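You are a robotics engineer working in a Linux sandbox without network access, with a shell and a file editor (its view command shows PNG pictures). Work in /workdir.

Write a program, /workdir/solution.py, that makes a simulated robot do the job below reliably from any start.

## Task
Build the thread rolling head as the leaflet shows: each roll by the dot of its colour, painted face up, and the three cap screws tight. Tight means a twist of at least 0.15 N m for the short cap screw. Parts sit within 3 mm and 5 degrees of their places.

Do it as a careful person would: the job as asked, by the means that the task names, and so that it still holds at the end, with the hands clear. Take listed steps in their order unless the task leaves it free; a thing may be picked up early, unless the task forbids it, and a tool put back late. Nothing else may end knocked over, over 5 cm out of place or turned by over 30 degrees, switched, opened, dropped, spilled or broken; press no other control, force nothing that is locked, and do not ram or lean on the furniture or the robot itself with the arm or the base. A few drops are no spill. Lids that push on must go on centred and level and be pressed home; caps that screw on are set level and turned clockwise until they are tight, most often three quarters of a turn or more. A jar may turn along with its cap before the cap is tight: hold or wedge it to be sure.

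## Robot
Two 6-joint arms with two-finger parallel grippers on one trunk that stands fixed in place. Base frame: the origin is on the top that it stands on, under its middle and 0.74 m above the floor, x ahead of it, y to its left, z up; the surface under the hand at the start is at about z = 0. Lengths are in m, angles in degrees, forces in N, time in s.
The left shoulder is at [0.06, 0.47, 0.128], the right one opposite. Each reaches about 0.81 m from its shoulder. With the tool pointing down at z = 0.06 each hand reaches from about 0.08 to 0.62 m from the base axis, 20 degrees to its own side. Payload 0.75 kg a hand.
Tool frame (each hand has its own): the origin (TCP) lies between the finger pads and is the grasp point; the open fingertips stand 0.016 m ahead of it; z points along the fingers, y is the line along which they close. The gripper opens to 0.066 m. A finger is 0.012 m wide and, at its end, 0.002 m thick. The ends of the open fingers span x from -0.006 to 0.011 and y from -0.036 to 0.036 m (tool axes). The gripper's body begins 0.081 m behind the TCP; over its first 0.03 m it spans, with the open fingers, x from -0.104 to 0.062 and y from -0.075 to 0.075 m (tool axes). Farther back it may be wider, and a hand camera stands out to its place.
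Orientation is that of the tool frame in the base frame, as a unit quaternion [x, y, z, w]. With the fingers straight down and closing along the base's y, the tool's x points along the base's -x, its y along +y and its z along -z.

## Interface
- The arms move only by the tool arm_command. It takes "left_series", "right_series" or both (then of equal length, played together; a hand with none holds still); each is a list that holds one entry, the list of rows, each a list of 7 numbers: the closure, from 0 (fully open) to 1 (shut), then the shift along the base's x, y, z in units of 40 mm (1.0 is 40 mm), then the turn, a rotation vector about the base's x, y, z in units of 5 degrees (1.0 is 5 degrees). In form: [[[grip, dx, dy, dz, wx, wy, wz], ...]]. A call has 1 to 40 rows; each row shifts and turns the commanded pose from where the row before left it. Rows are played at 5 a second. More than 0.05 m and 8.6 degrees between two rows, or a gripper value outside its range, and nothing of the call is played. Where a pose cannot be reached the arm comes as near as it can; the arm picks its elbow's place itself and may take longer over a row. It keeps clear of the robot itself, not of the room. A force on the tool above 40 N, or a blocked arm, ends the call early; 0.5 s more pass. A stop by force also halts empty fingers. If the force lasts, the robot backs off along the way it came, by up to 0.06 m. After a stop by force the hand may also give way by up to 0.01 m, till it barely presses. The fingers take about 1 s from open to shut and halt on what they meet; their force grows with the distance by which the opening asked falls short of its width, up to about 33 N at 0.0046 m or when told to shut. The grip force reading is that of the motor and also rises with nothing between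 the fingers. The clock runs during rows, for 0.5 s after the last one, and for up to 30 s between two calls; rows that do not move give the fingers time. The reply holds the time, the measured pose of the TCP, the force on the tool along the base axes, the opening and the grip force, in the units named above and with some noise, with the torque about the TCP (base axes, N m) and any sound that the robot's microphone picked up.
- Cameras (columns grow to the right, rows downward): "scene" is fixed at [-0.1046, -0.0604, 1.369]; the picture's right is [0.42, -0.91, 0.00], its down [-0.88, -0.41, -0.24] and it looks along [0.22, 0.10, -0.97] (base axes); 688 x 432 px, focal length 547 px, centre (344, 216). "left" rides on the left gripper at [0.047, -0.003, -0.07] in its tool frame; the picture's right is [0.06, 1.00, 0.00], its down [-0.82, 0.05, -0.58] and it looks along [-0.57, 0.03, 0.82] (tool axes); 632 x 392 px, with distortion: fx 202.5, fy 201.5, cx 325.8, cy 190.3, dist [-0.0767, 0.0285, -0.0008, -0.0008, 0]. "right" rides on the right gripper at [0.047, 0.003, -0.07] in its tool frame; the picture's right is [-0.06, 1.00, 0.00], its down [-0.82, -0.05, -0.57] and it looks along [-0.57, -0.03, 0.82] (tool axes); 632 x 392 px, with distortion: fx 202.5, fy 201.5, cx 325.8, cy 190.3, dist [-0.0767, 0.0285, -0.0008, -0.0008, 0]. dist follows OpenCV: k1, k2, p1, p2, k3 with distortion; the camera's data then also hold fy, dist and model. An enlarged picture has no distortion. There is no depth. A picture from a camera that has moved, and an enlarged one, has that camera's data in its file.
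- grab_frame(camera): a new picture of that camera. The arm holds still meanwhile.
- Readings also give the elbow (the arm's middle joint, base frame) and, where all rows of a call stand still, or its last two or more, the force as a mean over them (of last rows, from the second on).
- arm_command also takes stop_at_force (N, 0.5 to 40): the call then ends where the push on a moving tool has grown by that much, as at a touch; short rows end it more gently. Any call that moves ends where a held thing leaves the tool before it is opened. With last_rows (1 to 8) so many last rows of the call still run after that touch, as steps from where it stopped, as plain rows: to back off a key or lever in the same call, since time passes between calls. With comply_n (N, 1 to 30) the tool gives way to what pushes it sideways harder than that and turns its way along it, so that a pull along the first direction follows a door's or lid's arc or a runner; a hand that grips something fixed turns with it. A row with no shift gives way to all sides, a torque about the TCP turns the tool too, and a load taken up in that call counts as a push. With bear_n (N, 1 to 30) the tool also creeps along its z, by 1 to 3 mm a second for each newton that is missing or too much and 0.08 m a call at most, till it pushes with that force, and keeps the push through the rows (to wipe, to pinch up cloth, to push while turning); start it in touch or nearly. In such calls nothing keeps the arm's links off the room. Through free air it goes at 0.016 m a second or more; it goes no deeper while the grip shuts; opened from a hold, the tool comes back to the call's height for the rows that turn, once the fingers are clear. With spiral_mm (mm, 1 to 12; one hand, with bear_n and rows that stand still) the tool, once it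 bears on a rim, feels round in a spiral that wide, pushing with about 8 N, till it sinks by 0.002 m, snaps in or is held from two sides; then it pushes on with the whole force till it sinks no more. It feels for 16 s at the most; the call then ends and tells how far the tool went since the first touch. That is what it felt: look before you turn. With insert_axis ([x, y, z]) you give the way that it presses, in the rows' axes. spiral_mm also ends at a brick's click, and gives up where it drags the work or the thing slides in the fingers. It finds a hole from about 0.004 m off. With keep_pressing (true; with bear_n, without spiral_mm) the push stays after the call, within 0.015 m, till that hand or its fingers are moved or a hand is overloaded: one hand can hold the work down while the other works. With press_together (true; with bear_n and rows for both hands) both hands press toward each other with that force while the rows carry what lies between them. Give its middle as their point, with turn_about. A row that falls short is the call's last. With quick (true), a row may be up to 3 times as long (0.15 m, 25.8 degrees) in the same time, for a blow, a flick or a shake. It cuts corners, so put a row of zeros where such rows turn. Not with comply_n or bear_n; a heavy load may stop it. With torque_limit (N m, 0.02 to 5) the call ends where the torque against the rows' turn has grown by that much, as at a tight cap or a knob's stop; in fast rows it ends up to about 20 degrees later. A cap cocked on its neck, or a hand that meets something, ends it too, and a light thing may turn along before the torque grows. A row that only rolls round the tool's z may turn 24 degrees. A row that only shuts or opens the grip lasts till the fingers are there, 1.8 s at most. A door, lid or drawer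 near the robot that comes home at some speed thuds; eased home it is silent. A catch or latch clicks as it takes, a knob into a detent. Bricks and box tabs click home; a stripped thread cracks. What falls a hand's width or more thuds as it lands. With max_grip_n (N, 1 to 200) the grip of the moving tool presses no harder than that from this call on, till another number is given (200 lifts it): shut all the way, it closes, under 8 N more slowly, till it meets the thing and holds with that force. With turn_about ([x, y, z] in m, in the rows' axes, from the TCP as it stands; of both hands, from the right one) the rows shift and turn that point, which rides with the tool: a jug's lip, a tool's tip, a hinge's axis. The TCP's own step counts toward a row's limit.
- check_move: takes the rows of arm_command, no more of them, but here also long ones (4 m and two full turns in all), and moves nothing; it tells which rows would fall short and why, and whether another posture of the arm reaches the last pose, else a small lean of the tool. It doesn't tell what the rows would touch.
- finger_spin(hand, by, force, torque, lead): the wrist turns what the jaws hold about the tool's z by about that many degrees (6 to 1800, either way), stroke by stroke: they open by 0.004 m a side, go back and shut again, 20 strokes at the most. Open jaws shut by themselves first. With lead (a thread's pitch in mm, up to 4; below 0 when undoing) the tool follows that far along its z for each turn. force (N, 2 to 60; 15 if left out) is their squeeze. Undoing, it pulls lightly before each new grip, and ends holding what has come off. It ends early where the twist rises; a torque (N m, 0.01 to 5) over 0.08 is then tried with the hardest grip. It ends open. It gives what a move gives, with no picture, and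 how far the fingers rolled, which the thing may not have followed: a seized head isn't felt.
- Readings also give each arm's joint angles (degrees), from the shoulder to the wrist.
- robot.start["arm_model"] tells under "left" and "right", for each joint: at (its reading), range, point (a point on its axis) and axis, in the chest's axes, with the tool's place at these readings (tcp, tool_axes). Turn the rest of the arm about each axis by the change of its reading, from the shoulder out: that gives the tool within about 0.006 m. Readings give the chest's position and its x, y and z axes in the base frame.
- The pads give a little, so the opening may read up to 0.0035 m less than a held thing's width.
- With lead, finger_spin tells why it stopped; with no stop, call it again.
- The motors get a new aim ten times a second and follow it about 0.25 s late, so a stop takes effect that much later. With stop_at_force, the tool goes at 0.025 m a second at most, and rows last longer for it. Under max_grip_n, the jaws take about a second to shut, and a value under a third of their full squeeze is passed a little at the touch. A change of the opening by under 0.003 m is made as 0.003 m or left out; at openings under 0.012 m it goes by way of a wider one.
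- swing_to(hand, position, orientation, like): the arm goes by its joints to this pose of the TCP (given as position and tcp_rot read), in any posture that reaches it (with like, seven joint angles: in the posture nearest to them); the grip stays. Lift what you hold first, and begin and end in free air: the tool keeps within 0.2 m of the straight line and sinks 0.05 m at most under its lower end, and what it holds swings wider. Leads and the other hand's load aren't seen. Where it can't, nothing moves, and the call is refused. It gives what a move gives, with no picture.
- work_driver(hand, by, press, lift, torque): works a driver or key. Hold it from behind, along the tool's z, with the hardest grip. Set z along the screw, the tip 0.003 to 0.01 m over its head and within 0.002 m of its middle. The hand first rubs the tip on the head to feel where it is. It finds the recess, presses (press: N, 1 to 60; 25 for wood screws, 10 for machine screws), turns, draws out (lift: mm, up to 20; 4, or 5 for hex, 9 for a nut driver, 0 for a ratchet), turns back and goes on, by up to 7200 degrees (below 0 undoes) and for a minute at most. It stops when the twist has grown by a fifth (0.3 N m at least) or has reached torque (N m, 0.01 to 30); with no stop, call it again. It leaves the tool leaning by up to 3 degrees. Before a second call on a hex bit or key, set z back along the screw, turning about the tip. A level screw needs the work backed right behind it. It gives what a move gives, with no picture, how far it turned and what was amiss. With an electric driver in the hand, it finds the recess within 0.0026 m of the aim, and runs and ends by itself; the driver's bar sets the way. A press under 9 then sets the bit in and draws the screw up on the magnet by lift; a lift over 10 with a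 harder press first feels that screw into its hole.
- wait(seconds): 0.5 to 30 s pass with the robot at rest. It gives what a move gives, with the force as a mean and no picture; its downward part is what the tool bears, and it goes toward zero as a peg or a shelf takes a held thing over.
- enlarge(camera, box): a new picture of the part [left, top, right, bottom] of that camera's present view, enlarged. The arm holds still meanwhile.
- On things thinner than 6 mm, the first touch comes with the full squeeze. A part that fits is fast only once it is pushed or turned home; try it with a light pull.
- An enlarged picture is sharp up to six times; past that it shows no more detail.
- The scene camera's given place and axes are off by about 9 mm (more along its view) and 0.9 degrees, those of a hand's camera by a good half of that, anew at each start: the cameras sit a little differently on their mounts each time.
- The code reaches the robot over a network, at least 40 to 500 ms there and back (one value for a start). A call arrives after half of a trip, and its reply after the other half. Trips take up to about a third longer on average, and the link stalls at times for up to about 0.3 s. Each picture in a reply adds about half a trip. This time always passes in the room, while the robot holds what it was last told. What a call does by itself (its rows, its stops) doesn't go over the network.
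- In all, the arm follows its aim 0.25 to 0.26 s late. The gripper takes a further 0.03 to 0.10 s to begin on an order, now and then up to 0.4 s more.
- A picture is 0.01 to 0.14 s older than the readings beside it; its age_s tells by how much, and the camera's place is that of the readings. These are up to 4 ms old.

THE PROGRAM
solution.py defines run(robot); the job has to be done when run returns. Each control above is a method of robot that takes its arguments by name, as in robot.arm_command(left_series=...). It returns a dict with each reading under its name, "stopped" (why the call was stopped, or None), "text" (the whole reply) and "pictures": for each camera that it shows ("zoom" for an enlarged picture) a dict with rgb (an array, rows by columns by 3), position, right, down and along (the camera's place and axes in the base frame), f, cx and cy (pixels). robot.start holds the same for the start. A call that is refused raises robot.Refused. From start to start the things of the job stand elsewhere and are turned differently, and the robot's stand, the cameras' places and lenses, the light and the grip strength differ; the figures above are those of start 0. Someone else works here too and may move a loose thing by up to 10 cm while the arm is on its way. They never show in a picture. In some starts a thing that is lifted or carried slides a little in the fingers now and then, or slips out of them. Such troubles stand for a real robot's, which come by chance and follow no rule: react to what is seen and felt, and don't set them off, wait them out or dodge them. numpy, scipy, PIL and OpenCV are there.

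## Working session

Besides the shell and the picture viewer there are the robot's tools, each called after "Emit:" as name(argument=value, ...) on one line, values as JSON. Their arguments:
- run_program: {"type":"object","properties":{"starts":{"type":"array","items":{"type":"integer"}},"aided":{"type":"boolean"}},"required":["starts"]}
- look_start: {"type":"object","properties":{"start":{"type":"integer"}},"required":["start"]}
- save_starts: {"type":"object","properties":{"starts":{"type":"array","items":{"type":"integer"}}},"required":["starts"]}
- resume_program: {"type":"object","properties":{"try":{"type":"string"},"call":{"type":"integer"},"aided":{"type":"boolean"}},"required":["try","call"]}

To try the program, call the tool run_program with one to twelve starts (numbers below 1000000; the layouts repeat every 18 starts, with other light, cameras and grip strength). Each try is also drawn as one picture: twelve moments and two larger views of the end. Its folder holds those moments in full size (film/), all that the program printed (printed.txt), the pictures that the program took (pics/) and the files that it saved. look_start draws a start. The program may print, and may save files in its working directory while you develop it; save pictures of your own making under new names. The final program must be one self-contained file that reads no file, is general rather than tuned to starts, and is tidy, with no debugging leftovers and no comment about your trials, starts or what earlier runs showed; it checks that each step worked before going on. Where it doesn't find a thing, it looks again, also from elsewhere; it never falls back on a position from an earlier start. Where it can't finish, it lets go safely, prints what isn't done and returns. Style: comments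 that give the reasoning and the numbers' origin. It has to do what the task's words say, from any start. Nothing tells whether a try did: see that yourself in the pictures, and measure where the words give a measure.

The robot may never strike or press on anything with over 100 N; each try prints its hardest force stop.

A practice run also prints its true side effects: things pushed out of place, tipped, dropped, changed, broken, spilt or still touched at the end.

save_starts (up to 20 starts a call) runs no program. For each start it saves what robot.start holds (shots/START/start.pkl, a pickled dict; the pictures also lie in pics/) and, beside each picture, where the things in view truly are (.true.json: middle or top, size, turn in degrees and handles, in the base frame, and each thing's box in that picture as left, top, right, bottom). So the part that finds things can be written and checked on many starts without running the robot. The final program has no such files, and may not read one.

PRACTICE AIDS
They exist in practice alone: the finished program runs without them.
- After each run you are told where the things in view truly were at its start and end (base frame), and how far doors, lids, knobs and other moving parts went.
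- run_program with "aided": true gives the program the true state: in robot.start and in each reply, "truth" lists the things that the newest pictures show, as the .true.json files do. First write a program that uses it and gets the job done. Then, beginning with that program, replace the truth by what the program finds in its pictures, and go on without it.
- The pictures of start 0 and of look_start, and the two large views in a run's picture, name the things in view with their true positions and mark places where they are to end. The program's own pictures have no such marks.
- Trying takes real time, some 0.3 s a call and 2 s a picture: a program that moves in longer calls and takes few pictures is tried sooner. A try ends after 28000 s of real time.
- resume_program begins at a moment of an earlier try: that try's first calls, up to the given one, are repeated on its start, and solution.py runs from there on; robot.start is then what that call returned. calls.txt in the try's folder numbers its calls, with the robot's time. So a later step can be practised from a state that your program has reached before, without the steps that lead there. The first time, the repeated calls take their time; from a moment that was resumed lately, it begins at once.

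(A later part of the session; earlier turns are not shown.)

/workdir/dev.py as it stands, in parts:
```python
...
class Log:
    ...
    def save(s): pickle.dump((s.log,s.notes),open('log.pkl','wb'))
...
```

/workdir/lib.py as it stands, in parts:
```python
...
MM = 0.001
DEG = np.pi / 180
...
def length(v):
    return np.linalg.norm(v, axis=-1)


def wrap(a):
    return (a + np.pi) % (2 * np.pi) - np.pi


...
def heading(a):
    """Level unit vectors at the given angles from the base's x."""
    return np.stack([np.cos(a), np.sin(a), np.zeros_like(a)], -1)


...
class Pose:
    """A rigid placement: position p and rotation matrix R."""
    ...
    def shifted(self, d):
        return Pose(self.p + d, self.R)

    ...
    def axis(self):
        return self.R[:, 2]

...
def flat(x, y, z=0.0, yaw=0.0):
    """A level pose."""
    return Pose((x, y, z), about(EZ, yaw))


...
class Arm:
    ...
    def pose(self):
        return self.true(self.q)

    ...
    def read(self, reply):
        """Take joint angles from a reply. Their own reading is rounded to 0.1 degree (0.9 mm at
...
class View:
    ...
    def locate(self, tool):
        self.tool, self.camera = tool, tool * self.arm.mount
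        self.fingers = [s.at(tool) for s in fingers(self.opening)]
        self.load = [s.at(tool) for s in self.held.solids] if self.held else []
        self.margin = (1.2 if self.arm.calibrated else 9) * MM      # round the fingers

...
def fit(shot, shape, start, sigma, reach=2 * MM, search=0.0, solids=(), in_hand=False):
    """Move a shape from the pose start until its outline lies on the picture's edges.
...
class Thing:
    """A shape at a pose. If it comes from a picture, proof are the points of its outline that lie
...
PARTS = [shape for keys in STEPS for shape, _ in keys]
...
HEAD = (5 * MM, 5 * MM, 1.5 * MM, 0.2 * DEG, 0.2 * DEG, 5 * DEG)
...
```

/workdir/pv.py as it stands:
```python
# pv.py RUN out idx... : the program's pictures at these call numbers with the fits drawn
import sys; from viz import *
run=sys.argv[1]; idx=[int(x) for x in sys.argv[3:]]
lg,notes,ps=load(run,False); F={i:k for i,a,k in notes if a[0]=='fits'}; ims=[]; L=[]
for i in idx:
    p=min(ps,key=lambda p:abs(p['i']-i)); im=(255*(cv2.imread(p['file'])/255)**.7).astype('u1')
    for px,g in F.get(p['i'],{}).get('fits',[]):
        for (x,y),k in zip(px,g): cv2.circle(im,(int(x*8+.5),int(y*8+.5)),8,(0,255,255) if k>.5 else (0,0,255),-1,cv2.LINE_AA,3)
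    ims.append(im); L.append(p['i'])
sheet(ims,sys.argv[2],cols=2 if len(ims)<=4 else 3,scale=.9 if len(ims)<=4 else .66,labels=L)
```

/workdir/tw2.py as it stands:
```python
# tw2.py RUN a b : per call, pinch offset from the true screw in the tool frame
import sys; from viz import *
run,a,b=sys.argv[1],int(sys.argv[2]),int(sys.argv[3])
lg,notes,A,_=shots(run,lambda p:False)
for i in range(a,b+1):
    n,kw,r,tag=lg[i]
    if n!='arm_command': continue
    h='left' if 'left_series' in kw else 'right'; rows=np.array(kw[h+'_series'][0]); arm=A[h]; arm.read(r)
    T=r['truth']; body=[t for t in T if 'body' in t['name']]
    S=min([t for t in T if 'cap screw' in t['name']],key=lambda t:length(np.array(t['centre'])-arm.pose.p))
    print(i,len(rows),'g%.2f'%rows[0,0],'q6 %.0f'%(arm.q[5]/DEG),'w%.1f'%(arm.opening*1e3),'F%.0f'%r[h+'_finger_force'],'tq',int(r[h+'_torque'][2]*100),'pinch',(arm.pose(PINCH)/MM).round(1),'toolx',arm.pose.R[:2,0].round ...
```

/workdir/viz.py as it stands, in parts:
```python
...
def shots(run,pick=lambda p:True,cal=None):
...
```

```bash
cd /workdir; python3 tw2.py runs/026_start44 664 681 | cut -c1-135; echo; python3 tw2.py runs/026_start53 989 999 | cut -c1-135; echo;  python3 tw2.py runs/026_start59 769 777 | cut -c1-150;  python3 tw2.py runs/026_start59 827 831 | cut -c1-150
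```

```text
664 3 g1.00 q6 -160 w11.6 F29 tq -4 pinch [379.  121.5  89.8] toolx [ 0.4 -0.9] | [0.376, 0.124, 0.076] -179.0 tilt 0 116.0 
665 40 g1.00 q6 159 w10.5 F29 tq 1 pinch [378.  122.4  89. ] toolx [ 0.9 -0.5] | [0.376, 0.124, 0.075] -118.0 tilt 0 116.0 
666 3 g0.65 q6 160 w22.7 F0 tq 1 pinch [377.6 123.   89.2] toolx [ 0.9 -0.5] | [0.376, 0.124, 0.075] -118.0 tilt 0 116.0 
667 15 g0.65 q6 -159 w21.9 F0 tq -1 pinch [362.8 109.2  90.3] toolx [ 0.3 -0.9] | [0.376, 0.124, 0.075] -126.0 tilt 0 116.0 
668 8 g0.65 q6 -159 w21.6 F0 tq -1 pinch [363.7 109.   89.7] toolx [ 0.3 -0.9] | [0.376, 0.124, 0.075] -127.0 tilt 0 116.0 
669 3 g0.65 q6 -159 w21.3 F0 tq 0 pinch [362.9 110.9  89.5] toolx [ 0.3 -0.9] | [0.376, 0.124, 0.074] -148.0 tilt 0 116.0 
670 3 g0.65 q6 -159 w21.1 F0 tq -6 pinch [363.1 113.   90.2] toolx [ 0.3 -0.9] | [0.377, 0.125, 0.074] -159.0 tilt 0 116.0 
671 3 g0.65 q6 -158 w21.9 F0 tq -3 pinch [383.3 134.8  91. ] toolx [ 0.4 -0.9] | [0.401, 0.136, 0.074] -172.0 tilt 0 100.0 
672 3 g0.65 q6 -158 w22.7 F0 tq 1 pinch [386.3 140.1  91.4] toolx [ 0.4 -0.9] | [0.401, 0.136, 0.074] -172.0 tilt 0 100.0 
673 3 g0.65 q6 -158 w22.7 F0 tq 2 pinch [381.  135.5  92.8] toolx [ 0.4 -0.9] | [0.401, 0.136, 0.074] -172.0 tilt 0 100.0 
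674 3 g0.65 q6 -158 w22.7 F0 tq 4 pinch [376.3 132.5  93.8] toolx [ 0.4 -0.9] | [0.401, 0.136, 0.074] -172.0 tilt 0 100.0 
675 3 g0.65 q6 -158 w22.7 F0 tq 1 pinch [374.3 132.7  94.8] toolx [ 0.4 -0.9] | [0.401, 0.136, 0.074] -172.0 tilt 0 100.0 
676 7 g0.65 q6 -160 w22.7 F0 tq 2 pinch [379.9 124.9  89.6] toolx [ 0.4 -0.9] | [0.401, 0.136, 0.074] -172.0 tilt 0 100.0 
677 3 g0.65 q6 -160 w22.7 F0 tq 1 pinch [377.7 124.3  89.9] toolx [ 0.4 -0.9] | [0.401, 0.136, 0.074] -172.0 tilt 0 100.0 
678 6 g0.65 q6 -160 w22.7 F0 tq 3 pinch [380.6 122.9  89.4] toolx [ 0.4 -0.9] | [0.401, 0.136, 0.074] -172.0 tilt 0 100.0 
679 3 g0.65 q6 -160 w22.7 F0 tq -1 pinch [380.  122.4  89.2] toolx [ 0.4 -0.9] | [0.401, 0.136, 0.074] -172.0 tilt 0 100.0 
680 3 g0.65 q6 -160 w22.7 F0 tq -1 pinch [379.4 121.7  89.6] toolx [ 0.4 -0.9] | [0.401, 0.136, 0.074] -172.0 tilt 0 100.0 
681 3 g1.00 q6 -160 w0.0 F22 tq -2 pinch [379.3 121.6  89.6] toolx [ 0.4 -0.9] | [0.401, 0.136, 0.074] -172.0 tilt 0 100.0 

989 3 g1.00 q6 -159 w11.8 F28 tq 0 pinch [274.6  98.9  89.2] toolx [ 0.2 -1. ] | [0.282, 0.104, 0.076] 89.0 tilt 0 100.0 
990 40 g1.00 q6 160 w11.6 F28 tq 4 pinch [274.7  99.1  88.1] toolx [ 0.8 -0.6] | [0.282, 0.104, 0.075] 127.0 tilt 0 100.0 
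991 3 g0.65 q6 160 w22.4 F0 tq 2 pinch [275.3 100.5  88.3] toolx [ 0.8 -0.6] | [0.282, 0.104, 0.075] 126.0 tilt 0 100.0 
992 15 g0.65 q6 -159 w22.4 F0 tq 0 pinch [271.8 101.2  87.9] toolx [ 0.2 -1. ] | [0.282, 0.104, 0.075] 153.0 tilt 0 100.0 
993 6 g0.65 q6 -159 w22.4 F0 tq 0 pinch [274.7  99.9  88.6] toolx [ 0.2 -1. ] | [0.282, 0.104, 0.075] 153.0 tilt 0 100.0 
994 3 g1.00 q6 -159 w12.0 F28 tq -2 pinch [274.7  99.5  88.6] toolx [ 0.2 -1. ] | [0.282, 0.104, 0.075] 154.0 tilt 0 100.0 
995 40 g1.00 q6 160 w11.8 F28 tq 1 pinch [274.3  99.2  87.8] toolx [ 0.8 -0.6] | [0.282, 0.104, 0.074] -168.0 tilt 0 100.0 
996 3 g0.65 q6 160 w22.8 F0 tq 3 pinch [274.2 100.9  87.7] toolx [ 0.8 -0.6] | [0.282, 0.104, 0.074] -168.0 tilt 0 100.0 
997 15 g0.65 q6 -158 w22.8 F0 tq -14 pinch [262.1  93.5  87.8] toolx [ 0.1 -1. ] | [0.281, 0.112, 0.074] -162.0 tilt 0 104.0 
998 7 g0.65 q6 -159 w22.8 F0 tq -1 pinch [274.9  99.   87.2] toolx [ 0.2 -1. ] | [0.281, 0.112, 0.074] -131.0 tilt 0 104.0 
999 3 g1.00 q6 -159 w0.0 F22 tq -1 pinch [274.6  96.5  88. ] toolx [ 0.2 -1. ] | [0.28, 0.113, 0.074] -140.0 tilt 0 105.0 

769 3 g1.00 q6 -160 w11.7 F23 tq 2 pinch [198.8 130.3  92.1] toolx [ 0. -1.] | [0.198, 0.132, 0.078] 44.0 tilt 0 109.0 
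770 40 g1.00 q6 159 w10.7 F23 tq 3 pinch [198.5 130.   91. ] toolx [ 0.7 -0.7] | [0.198, 0.132, 0.077] 104.0 tilt 0 109.0 
771 3 g0.65 q6 159 w22.6 F0 tq -3 pinch [198.8 130.4  91.4] toolx [ 0.7 -0.7] | [0.198, 0.132, 0.077] 104.0 tilt 0 109.0 
772 15 g0.65 q6 -160 w22.6 F0 tq 2 pinch [197.3 129.7  91.7] toolx [ 0. -1.] | [0.198, 0.132, 0.077] 104.0 tilt 0 109.0 
773 6 g0.65 q6 -160 w22.6 F0 tq 0 pinch [198.6 128.8  92.2] toolx [ 0. -1.] | [0.198, 0.132, 0.077] 104.0 tilt 0 109.0 
774 6 g0.65 q6 -160 w22.6 F0 tq -4 pinch [198.1 129.8  89.4] toolx [ 0. -1.] | [0.198, 0.132, 0.077] 104.0 tilt 0 109.0 
775 6 g0.65 q6 -160 w22.6 F0 tq 1 pinch [199.  129.2  92.9] toolx [ 0. -1.] | [0.198, 0.132, 0.077] 104.0 tilt 0 109.0 
776 3 g1.00 q6 -160 w10.7 F23 tq 1 pinch [198.7 128.9  93.5] toolx [ 0. -1.] | [0.198, 0.132, 0.077] 123.0 tilt 0 109.0 
777 40 g1.00 q6 -156 w0.0 F18 tq 1 pinch [199.7 128.1  94.8] toolx [-0. -1.] | [0.198, 0.132, 0.077] 123.0 tilt 0 109.0 stopped in row 1 (le
827 3 g0.65 q6 159 w22.6 F0 tq 3 pinch [198.8 129.1  90.8] toolx [ 0.7 -0.7] | [0.198, 0.132, 0.075] -136.0 tilt 0 109.0 
828 15 g0.65 q6 -160 w22.6 F0 tq 1 pinch [197.  126.6  91.9] toolx [ 0. -1.] | [0.198, 0.132, 0.075] -136.0 tilt 0 109.0 
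829 6 g0.65 q6 -160 w22.6 F0 tq -1 pinch [198.6 129.1  90.2] toolx [ 0. -1.] | [0.198, 0.132, 0.075] -136.0 tilt 0 109.0 
830 3 g1.00 q6 -160 w10.7 F23 tq 2 pinch [198.5 129.2  90.1] toolx [ 0. -1.] | [0.198, 0.132, 0.075] -116.0 tilt 0 109.0 
831 40 g1.00 q6 97 w0.0 F18 tq -5 pinch [198.1 127.6  91.7] toolx [1.  0.3] | [0.198, 0.132, 0.074] 0.0 tilt 0 109.0 stopped in row 33 (l
```

```bash
cd /workdir; p(){ grep -B$3 -m1 "^\[$2 .*TROUBLE" runs/026_start$1/say.txt | cut -c1-150; echo; }; p 46 235 8; p 51 271 8; p 53 234 8; p 53 347 7; p 46 355 14; python3 ev.py runs/026_start{46,47,48,49,51,53} | cut -c1-170
```

```text
[221 430s]   lower to -3.0 [0.1 0.1 0.4] [ 0.4 -0.9 11.1] 34.7
[226 438s]   head 0.97 0.71 [-0.  -0.1  0. ] [-0.  -0.1  0. ]
[226 438s]   seated red roll 0 0.56 1.0 [0.2 0.4 1.1] [-0.2 -0.1 -0. ]
[226 438s] fetch blue roll left 3.43 [ 238.6 -109.4   13. ] lean 22.57
[228 441s]   look blue roll [100 100 100 100] [0.3 0.8 0.7] 0.27
[230 446s]     trim 0.37 [-0.  -1.2 -0.1]
[232 450s]     down [-0.1 -0.5  0.7] [-72.7  41.9  67.3   1.8  47.7   7.4]
[233 452s]   shut 0.0 24.9 [ 1.3 -0.   1.1]
[235 457s] TROUBLE the fingers missed the blue roll

[257 474s]   lower to -3.0 [ 1.  -0.6 -0.2] [-3.   4.2 11.6] 24.0
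[262 482s]   head 0.93 0.75 [ 0.2 -0.1 -0.2] [ 0.  0. -0.]
[262 482s]   seated ring 1 0.96 0.7 [ 0.  -0.1  0.4] [ 0.1 -0.1 -0. ]
[262 482s] fetch red roll left 1.73 [182.7 -65.5  13.9] lean 7.39
[264 486s]   look red roll [100 100 100 100] [ 0.9 -0.1  0.2] 0.13
[266 491s]     trim 0.62 [-0.7  0.1 -1.3]
[268 496s]     down [-0.7 -0.7  0.4] [-75.3  41.6  64.5  -4.7  68.9  50.8]
[269 498s]   shut 0.0 19.6 [-0.2 -0.5  1.4]
[271 502s] TROUBLE the fingers missed the red roll

[222 367s]   seated red roll 0 0.5 0.95 [-0.3  0.4  0.7] [-1.   0.6 -0. ]
[222 367s] fetch blue roll left 2.63 [214.5 -49.   13.8] lean 7.58
[225 379s]   look blue roll [100 100 100 100] [ 0.3 -0.4  0.3] 0.1
[227 384s]     trim -3.79 [ 3.8  0.4 -0.2]
[228 385s]     trim 1.41 [-1.1 -1.2 -0.3]
[229 386s]     trim -0.14 [ 0.3 -0.6  0. ]
[231 390s]     down [ 0.5 -0.3 -0.1] [-73.2  38.4  70.2   1.4  62.6   2.6]
[232 392s]   shut 0.0 20.0 [0.5 0.8 2.4]
[234 396s] TROUBLE the fingers missed the blue roll

[337 564s]   seated plate 0 0.67 0.83 [ 0.3 -0.5  0.6] [ 0.  -0.3  0.1]
[337 564s] hand over screw left 15.76 [376.6  19.    6.1] [226.2 -60.    4. ] [1.  0.  0.2]
[339 571s]   look screw [91 97 91 97] [-0.1 -1.4  0.4] 1.54
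[341 575s]     trim -0.63 [0.5 0.4 0.3]
[343 579s]     again [-0.2  1.4 -2.3]
[344 581s]     down [ 1.1 -0.4  2.3] [-54.6  46.8  55.9  -0.9  76.1 -79.6]
[345 582s]   shut 0.0 21.8 [-0.1 -2.7 -9.5]
[347 586s] TROUBLE the fingers missed the screw

[338 653s]   play plate 0 0.83 0.77 [0.1 0.7 0.2] [-0.   0.1  0.4]
[338 653s]   seated plate 0 0.82 0.77 [0.1 0.7 0.2] [-0.1  0.3  0.4]
[338 653s] fetch screw right 15.15 [ 215.9 -174.9    6.1] lean 21.0
[341 662s]   look screw [90 94 90 94] [-0.3 -0.5  0.2] 1.3
[343 667s]     trim -0.42 [0.3 1.5 0.4]
[345 672s]     down [-0.1 -0.1 -0.7] [ 57.7  -0.2 137.3  13.4  22.6 -24.3]
[346 674s]   shut 11.9 32.9 [ 0.3 -0.6  1.1]
[347 676s] deliver screw 2 7.18 lean 60.01
[349 682s]   slid? 0.09 0.44 [4.1 0.2 3. ]
[349 682s]   load 0.44 0.55 grip [3.8 0.  0.5] foot [5.6 0.2 3.2] [-0.   7.9 -0.4]
[349 682s] put aside screw
[351 688s]   slid? 0.13 0.42 [4.5 0.  2.5]
[351 688s]   load 0.42 0.57 grip [3.9 0.2 0.1] foot [ 5.8 -0.   2.9] [-0.   8.1  0.5]
[353 694s]   lower to -2.0 [3.1 3.  6.5] [-1.  -1.  11.2] 10.2
[355 698s] TROUBLE the screw was not in the fingers as it had been taken

runs/026_start46
  230 blue roll blue thread roll [ 0.251 -0.105  0.013] -> [ 0.185 -0.158  0.013] yaw 119.0->100.0 tilt 0 (last seen 229)
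  355 screw new place of short cap screw [ 0.293 -0.03   0.005] tilt 81
  452 screw new place of short cap screw [0.35  0.004 0.005] tilt 81
runs/026_start47
  66 draw rolling head body [0.152 0.111 0.035] -> [0.166 0.113 0.035] yaw -46.0->-44.0 tilt 0 (last seen 65)
  67 draw rolling head body [0.166 0.113 0.035] -> [0.18  0.116 0.035] yaw -44.0->-42.0 tilt 0 (last seen 66)
  197 387.2s ring STOP stopped in row 7 (left hand): the held thing left the tool; the comman rows 9
  311 604.9s yellow roll STOP stopped in row 8 (left hand): the held thing left the tool; the comman rows 9
  452 screw new place of short cap screw [0.31  0.043 0.005] tilt 81
runs/026_start48
  290 522.1s plate STOP stopped in row 5 (left hand): the held thing left the tool; the comman rows 19
  290 plate front plate [0.51  0.387 0.036] -> [0.505 0.354 0.011] yaw 51.0->52.0 tilt 0 (last seen 289)
  329 579.5s plate STOP stopped in row 9 (left hand): the held thing left the tool; the comman rows 9
  329 plate front plate [0.505 0.354 0.011] -> [0.504 0.358 0.011] yaw 52.0->54.0 tilt 0 (last seen 328)
runs/026_start49
  264 479.0s yellow roll STOP stopped in row 4 (right hand): the held thing left the tool; the comma rows 21
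  264 yellow roll yellow thread roll [ 0.237 -0.223  0.043] -> [ 0.24  -0.212  0.013] yaw 56.0->54.0 tilt 0 (last seen 263)
  395 screw new place of short cap screw [0.412 0.016 0.005] tilt 81
  436 screw new place of short cap screw [0.311 0.022 0.005] tilt 81
  489 tighten rolling head body [0.244 0.087 0.035] -> [0.245 0.091 0.035] yaw -97.0->-93.0 tilt 0 (last seen 488)
  536 tighten rolling head body [0.245 0.091 0.035] -> [0.249 0.089 0.035] yaw -93.0->-96.0 tilt 0 (last seen 535)
runs/026_start51
  266 red roll red thread roll [ 0.186 -0.065  0.013] -> [0.175 0.013 0.013] yaw -2.0->-20.0 tilt 0 (last seen 265)
  383 717.3s plate STOP stopped in row 13 (left hand): the held thing left the tool; the comma rows 24
  383 plate front plate [0.4   0.401 0.037] -> [0.385 0.246 0.011] yaw -49.0->-80.0 tilt 0 (last seen 382)
  501 screw new place of short cap screw [0.281 0.024 0.005] tilt 81
runs/026_start53
  225 blue roll blue thread roll [ 0.223 -0.044  0.013] -> [ 0.227 -0.049  0.013] yaw -124.0->-124.0 tilt 0 (last seen 224)
  226 blue roll blue thread roll [ 0.227 -0.049  0.013] -> [ 0.257 -0.086  0.013] yaw -124.0->-125.0 tilt 0 (last seen 225)
  393 screw new place of short cap screw [0.307 0.165 0.005] tilt 81
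  432 screw new place of short cap screw [0.348 0.006 0.005] tilt 81
  472 screw new place of short cap screw [ 0.289 -0.076  0.005] tilt 81
  873 1516.4s tighten STOP stopped in row 35 (left hand): the held thing left the tool; the comma rows 40
  997 tighten rolling head body [0.265 0.064 0.035] -> [0.269 0.069 0.035] yaw 101.0->104.0 tilt 0 (last seen 996)
```

```bash
cd /workdir; sed -n '/^\[40[0-9] .*fetch screw/,/^\[464 /p' runs/026_start48/say.txt | cut -c1-140 | sed 's/  */ /g' | head -60; sed -n '/^\[464 /,$p' runs/026_start48/say.txt | cut -c1-140 | sed 's/  */ /g' | head -22
```

```text
[408 713s] fetch screw right 13.54 [ 455.4 -155.1 6.1] lean 21.0
[410 718s] look screw [90 94 90 94] [ 0.4 -0.2 -0. ] 1.24
[412 723s] trim 0.81 [ 0.1 -0.9 -0.5]
[414 728s] down [ 0.7 -0.4 -1. ] [ 31.1 48.9 55.3 14.5 89. -131.9]
[415 729s] shut 11.7 32.9 [1.2 0. 0.9]
[416 732s] deliver screw 0 7.17 lean 60.0
[418 739s] load 0.98 0.63 grip [ 0.5 -0. -0.2] foot [ 0.5 -0.2 -0.2] [ 0. -0.1 0.3]
[419 739s] head 0.98 0.27 [ 0.2 -0.1 -0. ] [ 0. -0. 0.1]
[419 739s] play plate 0 0.87 0.3 [-0.6 0.9 -0.1] [-0.1 0.1 0.7]
[422 744s] play plate 0 0.93 0.29 [-0.7 1. 0.3] [ 0. -0.1 0.7]
[423 746s] trim -0.26 [-0.3 0. -0.3]
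[424 748s] lower to 14.0 [-0.8 0.1 13.2] [-2.5 -1.8 0.3] 11.7
[425 750s] lower to 6.0 [-0.4 0. 10.6] [-1.5 -5.1 6.1] 11.7
[426 752s] lower to 5.0 [-0.4 0.2 10.6] [-2.2 -5.2 6.6] 11.7
[426 752s] CAUGHT screw
[429 758s] load 0.93 0.63 grip [ 0. -0. 0.6] foot [ 0.1 -0. 0.7] [-0. 0.3 -0. ]
[430 758s] head 0.96 0.27 [ 0. 0. -0.3] [ 0. -0. -0.]
[430 758s] play plate 0 0.87 0.3 [-0.6 0.9 -0.1] [-0.1 0.1 0.6]
[433 763s] play plate 0 0.82 0.32 [-0.5 0.5 0.3] [ 0. -0.1 0.4]
[434 765s] trim 0.92 [ 0.5 -1. -0.2]
[435 766s] trim 0.33 [-0.1 -1. -1.2]
[436 769s] lower to 14.0 [-0.4 0.3 15.8] [0.8 1.4 2.5] 11.7
[437 771s] lower to 6.0 [-0.5 0.6 11.9] [-5.2 -8.4 6.3] 11.7
[438 773s] lower to 5.0 [-0.7 0.8 11.9] [-0.1 -4. 11.5] 11.7
[438 773s] CAUGHT screw
[441 779s] load 0.93 0.64 grip [-0.8 0.1 -0.3] foot [-0.6 -0. 0.1] [0. 1. 0.3]
[442 779s] head 0.96 0.27 [0.2 0.1 0.2] [ 0. -0. -0.1]
[442 779s] play plate 0 0.87 0.3 [-0.6 0.9 -0.1] [-0.1 0.1 0.6]
[445 783s] play plate 0 0.87 0.32 [-0.7 0.9 0.3] [ 0. -0.1 0.7]
[446 786s] trim 0.37 [ 0.2 -0.4 1.3]
[447 788s] lower to 14.0 [ 0.1 0.5 13.5] [1.3 1. 1.2] 11.7
[448 790s] lower to 6.0 [-0.1 0. 11.2] [-3.3 -8.6 7. ] 11.7
[449 792s] lower to 5.0 [-0. 0.2 11.2] [ -6.6 -13.7 8.2] 11.7
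[449 792s] CAUGHT screw
[452 798s] load 0.86 0.64 grip [-0.3 -0. 0.7] foot [-0. 0.1 1.2] [-0. 1.4 -0.3]
[453 798s] head 0.98 0.27 [ 0.1 0.2 -0.2] [0. 0. 0.3]
[453 798s] play plate 0 0.87 0.3 [-0.5 0.9 -0.1] [-0.1 0.1 0.6]
[456 803s] play plate 0 0.85 0.34 [-0.5 0.6 0.3] [ 0.1 -0.1 0.1]
[457 805s] trim 0.88 [ 1. 0.1 -1.6]
[458 807s] trim 0.79 [ 0.9 0.1 -1.7]
[459 808s] trim -0.63 [-0.4 0.6 -1.9]
[460 809s] trim 0.64 [ 0.8 0.1 -1.3]
[461 812s] lower to 14.0 [-0.3 -0.2 14.6] [1.1 0.5 1.4] 11.7
[462 814s] lower to 6.0 [-0.2 -0.8 10.9] [-1.6 -4.2 6.4] 11.7
[463 816s] lower to 5.0 [-0.3 -0.7 10.8] [-4. -7.9 5.3] 11.7
[463 816s] CAUGHT screw
[464 819s] TROUBLE the screw catches on its way down
[464 819s] TROUBLE the screw catches on its way down
[493 852s] survey: missing [] head [259.5 75.5 -0.2] 0.94 leaflet(562,-129) leaflet(549,69) screw(443,-4) screw block(380,-121) spindle bl
[493 852s] deliver screw 0 6.55 lean 57.34
[495 863s] load 0.89 0.64 grip [-0.2 -0. 0.3] foot [ 0. -0. 0.7] [-0. 1. -0.]
[496 863s] head 0.95 0.26 [-0.1 0.3 -0.3] [ 0. -0. 0.1]
[496 863s] play plate 0 0.85 0.29 [-0.5 0.7 -0.1] [-0.1 0.1 0.7]
[499 868s] play plate 0 0.92 0.35 [-0.8 0.6 0.4] [ 0.1 -0.1 0.7]
[500 870s] trim -0.71 [-0.3 1.1 1.7]
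[501 872s] trim -0.63 [-0.3 0.8 1.7]
[502 873s] trim -0.15 [0.1 0.5 1.8]
[503 876s] lower to 14.0 [-0.5 0.4 12.7] [ 1.3 -0.2 1.4] 11.7
[504 878s] lower to 6.0 [-0.2 0.4 10.6] [ 2. -2. 9.8] 11.7
[505 880s] lower to 5.0 [-0.1 0.5 10.6] [ -6.1 -10.8 7.2] 11.7
[505 880s] CAUGHT screw
[508 885s] load 0.89 0.64 grip [ 0.1 -0. 0.1] foot [ 0.2 -0. 0.2] [0. 0.1 0. ]
[509 885s] head 1.0 0.24 [0.1 0.2 0.3] [-0. 0. 0.1]
[509 885s] play plate 0 0.84 0.63 [-0.5 0.5 -0. ] [ 0.1 -0.1 0.7]
[512 890s] play plate 0 0.9 0.37 [-0.6 0.7 0.2] [ 0.1 -0.1 0.6]
[513 892s] trim 0.72 [ 0.7 -0.1 -0. ]
[514 894s] trim 0.12 [-0. -0.4 -0.8]
[515 896s] lower to 14.0 [-1.9 -0.2 14.4] [0.7 0.7 0.6] 11.7
[516 898s] lower to 6.0 [-0.4 -0.5 10.1] [-3.5 -6.2 6.8] 11.7
```

```bash
cd /workdir; sed -n '/^\[516 /,$p' runs/026_start48/say.txt | cut -c1-140 | sed 's/  */ /g' | head -12; python3 - <<'E'
from viz import *
lg,notes,A,_=shots('runs/026_start48',lambda p:False)
for i in (424,425,426,436,437,438,448,449,462,463,504,505,516,517,518):
    r=lg[i][2]; T=r['truth']; arm=A['right']; arm.read(r)
    S=min([t for t in T if 'cap screw' in t['name']],key=lambda t:length(np.array(t['centre'])-arm.pose.p)); B=[t for t in T if 'body' in t['name']][0]; P=[t for t in T if 'plate' in t['name']][0]
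    posts=np.array([np.array(B['centre'][:2])+.045*heading((B['yaw']+90+120*k)*DEG)[:2] for k in range(3)]); d=np.array(S['centre'][:2])-posts
    print(i,S['centre'],'tilt',S['tilt'],'off post',(d[np.argmin(length(d))]/MM).round(1),B['centre'],B['yaw'],P['centre'],P['yaw'],P['tilt'],'axis',arm.pose.axis.round(2))
E
python3 pv.py runs/026_start48 v/a.png 418 422 445 512
```

```text
[516 898s] lower to 6.0 [-0.4 -0.5 10.1] [-3.5 -6.2 6.8] 11.7
[517 900s] lower to 5.0 [-0.4 -0.4 10.1] [ -6.6 -10.9 5.8] 11.7
[522 907s] head 1.0 0.4 [-0.1 -0.1 0.1] [-0. 0. -0.5]
[522 907s] play plate 0 0.92 0.56 [-0.7 0.5 0.1] [ 0.1 -0.1 0.8]
[522 907s] seated screw 0 0.83 0.65 [-0.2 0.3 8.1] [ 0.1 0.1 -0. ]
[522 907s] fetch screw left 16.6 [442.5 -3.5 6.1] lean 51.0
[525 917s] look screw [86 93 86 93] [0.7 1.5 0.6] 0.99
[527 922s] trim 0.62 [-0.7 -0.1 -2.7]
[529 926s] down [ 0.5 -0.5 0.6] [-34.6 61. 42.6 -51.7 79.4 103. ]
[530 928s] shut 11.7 32.6 [0.6 0.5 1. ]
[531 930s] deliver screw 1 1.94 lean 29.96
[533 935s] load 1.0 0.57 grip [ 1.3 -0. 1. ] foot [1.6 0. 1.2] [-0. 1.1 -0.2]
424 [0.31, 0.068, 0.081] tilt 0 off post [ 0.6 -1. ] [0.265, 0.076, 0.035] -99.0 [0.263, 0.082, 0.08] 22.0 0 axis [-0.51  0.7  -0.49]
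425 [0.309, 0.069, 0.079] tilt 0 off post [-0.4  0. ] [0.265, 0.076, 0.035] -99.0 [0.263, 0.082, 0.08] 22.0 0 axis [-0.51  0.7  -0.49]
426 [0.309, 0.069, 0.079] tilt 0 off post [-0.4  0. ] [0.265, 0.076, 0.035] -99.0 [0.263, 0.082, 0.08] 22.0 0 axis [-0.51  0.71 -0.49]
436 [0.31, 0.068, 0.083] tilt 4 off post [ 0.6 -1. ] [0.265, 0.076, 0.035] -99.0 [0.263, 0.082, 0.08] 22.0 0 axis [-0.5   0.7  -0.51]
437 [0.309, 0.069, 0.079] tilt 0 off post [-0.4  0. ] [0.265, 0.076, 0.035] -99.0 [0.263, 0.082, 0.08] 22.0 0 axis [-0.51  0.7  -0.5 ]
438 [0.309, 0.069, 0.079] tilt 0 off post [-0.4  0. ] [0.265, 0.076, 0.035] -99.0 [0.263, 0.082, 0.08] 22.0 0 axis [-0.51  0.71 -0.49]
448 [0.31, 0.069, 0.079] tilt 0 off post [0.6 0. ] [0.265, 0.076, 0.035] -99.0 [0.263, 0.082, 0.08] 22.0 0 axis [-0.5   0.69 -0.52]
449 [0.31, 0.069, 0.079] tilt 0 off post [0.6 0. ] [0.265, 0.076, 0.035] -99.0 [0.263, 0.082, 0.08] 22.0 0 axis [-0.5   0.69 -0.52]
462 [0.31, 0.068, 0.079] tilt 0 off post [0.6 0. ] [0.265, 0.075, 0.035] -99.0 [0.263, 0.082, 0.08] 21.0 0 axis [-0.49  0.68 -0.54]
463 [0.31, 0.068, 0.079] tilt 0 off post [0.6 0. ] [0.265, 0.075, 0.035] -99.0 [0.263, 0.082, 0.08] 21.0 0 axis [-0.5   0.68 -0.54]
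504 [0.31, 0.067, 0.079] tilt 0 off post [ 0.7 -0.2] [0.265, 0.075, 0.035] -100.0 [0.263, 0.082, 0.08] 21.0 0 axis [-0.48  0.69 -0.54]
505 [0.31, 0.067, 0.079] tilt 0 off post [ 0.7 -0.2] [0.265, 0.075, 0.035] -100.0 [0.263, 0.082, 0.08] 21.0 0 axis [-0.49  0.68 -0.54]
516 [0.309, 0.067, 0.079] tilt 0 off post [-0.3 -0.2] [0.265, 0.075, 0.035] -100.0 [0.263, 0.081, 0.08] 21.0 0 axis [-0.48  0.68 -0.56]
517 [0.309, 0.067, 0.079] tilt 0 off post [-0.3 -0.2] [0.265, 0.075, 0.035] -100.0 [0.263, 0.081, 0.08] 21.0 0 axis [-0.48  0.68 -0.55]
518 [0.309, 0.067, 0.079] tilt 0 off post [-0.3 -0.2] [0.265, 0.075, 0.035] -100.0 [0.263, 0.081, 0.08] 21.0 0 axis [-0.49  0.67 -0.56]
```

View /workdir/v/a.png

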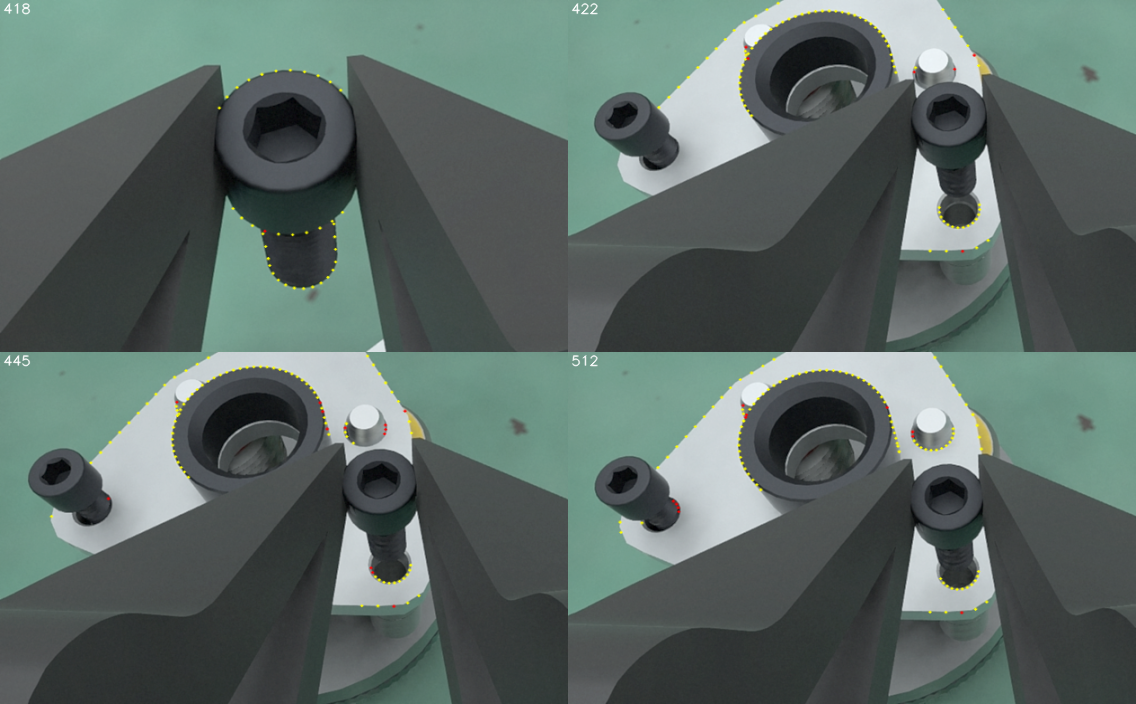

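```bash
cd /workdir; cat viz.py; cat runs/026_start*/say.txt runs/023_start*/say.txt | grep "  head " | awk '{print $4,$5}' | python3 -c "
import sys,numpy as np
A=np.loadtxt(sys.stdin); print(len(A))
for lo,hi in ((.08,.15),(.15,.25),(.25,.4),(.4,1.1)):
    s=A[(A[:,1]>=lo)&(A[:,1]<hi),0]; print(lo,hi,len(s),np.percentile(s,(0,.5,1,2,5,50)).round(2))"
```

```text
from lib import *; from dev import *
def shots(run,pick=lambda p:True,cal=None):
    lg,notes,ps=load(run); A={h:Arm(Fake(lg),h) for h in ('left','right')}; out=[]
    C=pickle.load(open('v/cals.pkl','rb')).get(run,{})
    for i,a,k in notes:
        if a[0]=='cal' and 'base' in k: C[a[1]]=k
    for h,k in (C.items() if cal!=False else ()): a=A[h]; a.offset=k['offset']; a.mount=Pose(*k['mount'][1:]); a.base=Pose(*k['base'][1:]); a.calibrated=True
    for p in ps:
        if p['cam'] not in A or not pick(p): continue
        a=A[p['cam']]; a.read(p['read']); s=Shot(p,a); s.p=p; out.append(s)
    return lg,notes,A,out
def draw(s,gamma=.8):
    im=(255*(s.rgb[:,:,::-1]/255)**gamma).astype('u1').copy()
    for px,g in getattr(s,'fits',[]):
        for (x,y),k in zip(px,g): cv2.circle(im,(int(x*8+.5),int(y*8+.5)),7,(0,255,255) if k>.5 else (0,0,255),-1,cv2.LINE_AA,3)
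    return im
def wire(im,s,solid,col=(255,255,0)):
    if ((solid.corners-s.camera.p)@s.camera.axis).min()<.005: return
    cv2.polylines(im,[cv2.convexHull(s.project(solid.corners).astype('i4'))],True,col,1,cv2.LINE_AA)
def sheet(ims,out,cols=3,scale=.7,labels=None):
    ims=[cv2.resize(i,(int(632*scale),int(392*scale)),interpolation=cv2.INTER_AREA) for i in ims]
    for k,i in enumerate(ims):
        if labels: cv2.putText(i,str(labels[k]),(3,13),0,.45,(255,255,255),1,cv2.LINE_AA)
    while len(ims)%cols: ims.append(0*ims[0])
    cv2.imwrite(out,np.vstack([np.hstack(ims[j:j+cols]) for j in range(0,len(ims),cols)]))
def truths(lg):
    T={}
    for n,kw,r,tag in lg[::-1]:
        for t in r.get('truth') or []: T[(t['name'],tuple(np.round(np.array(t['centre'])*200).tolist()))]=t
    o={}
    for (n,_),t in T.items(): o.setdefault(n,[]).append(t)
    return o

def rect(s,pose,z,half,ppm=4,grid=5):
    n=int(2*half*ppm); g=(np.arange(n)+.5)/ppm-half; X,Y=np.meshgrid(g,-g)
    px=s.project(pose(np.dstack([X,Y,0*X+z])*MM)).astype('f4'); im=cv2.remap(draw0(s),px[...,0],px[...,1],cv2.INTER_CUBIC); o=im.copy()
    for v in np.arange(-(half//grid)*grid,half,grid):
        k=int((v+half)*ppm); c=(0,0,255) if v==0 else (255,255,0) if v%(2*grid)==0 else (128,128,0); cv2.line(o,(k,0),(k,n),c,1); cv2.line(o,(0,k),(n,k),c,1)
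    return cv2.addWeighted(im,.7,o,.3,0)
def draw0(s,gamma=.7): return (255*(s.rgb[:,:,::-1]/255)**gamma).astype('u1')
1045
0.08 0.15 52 [0.45 0.49 0.52 0.59 0.62 0.94]
0.15 0.25 93 [0.6  0.68 0.77 0.82 0.88 0.96]
0.25 0.4 170 [0.8  0.8  0.81 0.84 0.89 0.98]
0.4 1.1 730 [0.34 0.41 0.44 0.74 0.83 0.96]
```

```bash
cd /workdir; cat > hs.py <<'E'
from viz import *; from off2 import ck; import glob,re,sys
rng=np.random.default_rng(0); out=[]
for run in ['runs/026_start%d'%s for s in (50,44,48,52)]:
    says=[l for l in open(run+'/say.txt')]; idx={int(re.match(r'\[(\d+)',l)[1]) for l in says if '  head ' in l}
    cks=sorted(int(re.findall(r'ck_(\d+)',f)[0]) for f in glob.glob(run+'/ck_*'))
    lg,notes,A,S=shots(run,lambda p:p['i'] in idx); F={i:k for i,a,k in notes if a[0]=='fits'}
    names={s.name:s for s in PARTS}
    for s in S[::2]:
        i=s.p['i']; held=F.get(i,{}).get('held')
        if held: s.held=Thing(names[held[0]],Pose(*held[1][1:])); s.locate(s.tool)
        n=[c for c in cks if c<i] if held else [c for c in cks if c>=i]
        if not n: continue
        head=ck(run,n[-1] if held else n[0]).bench.head
        for d in (8,15,30,60,100):
            p=head.pose.shifted(d*MM*heading(rng.uniform(0,6.3)))*flat(0,0,0,rng.uniform(-.3,.3))
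            a=fit(s,head.shape,p,HEAD,2.5*MM)
            if a.seen>.08 and a.support<.7: a=fit(s,head.shape,p,HEAD,2.5*MM,10*MM)
            out.append((d,a.support,a.seen,length(a.centre-head.centre)/MM,length(a.pose.p-p.p)/MM,abs(wrap(a.pose.yaw-head.pose.yaw))/DEG))
R=np.array(out); np.save('v/hs.npy',R)
wrong=R[(R[:,2]>.08)&((R[:,3]>3)|(R[:,5]>3))]
for lo,hi in ((.08,.2),(.2,1.1)):
  for near in (2.5,99):
    w=wrong[(wrong[:,2]>lo)&(wrong[:,2]<=hi)&(wrong[:,4]<near)]; print(lo,hi,near,len(w),np.percentile(w[:,1],(50,90,98,100)).round(2))
E
python3 hs.py
```

```text
0.08 0.2 2.5 2 [0. 0. 0. 0.]
0.08 0.2 99 48 [0.14 0.32 0.48 0.49]
0.2 1.1 2.5 8 [0.13 0.35 0.37 0.37]
0.2 1.1 99 300 [0.15 0.34 0.46 0.67]
```

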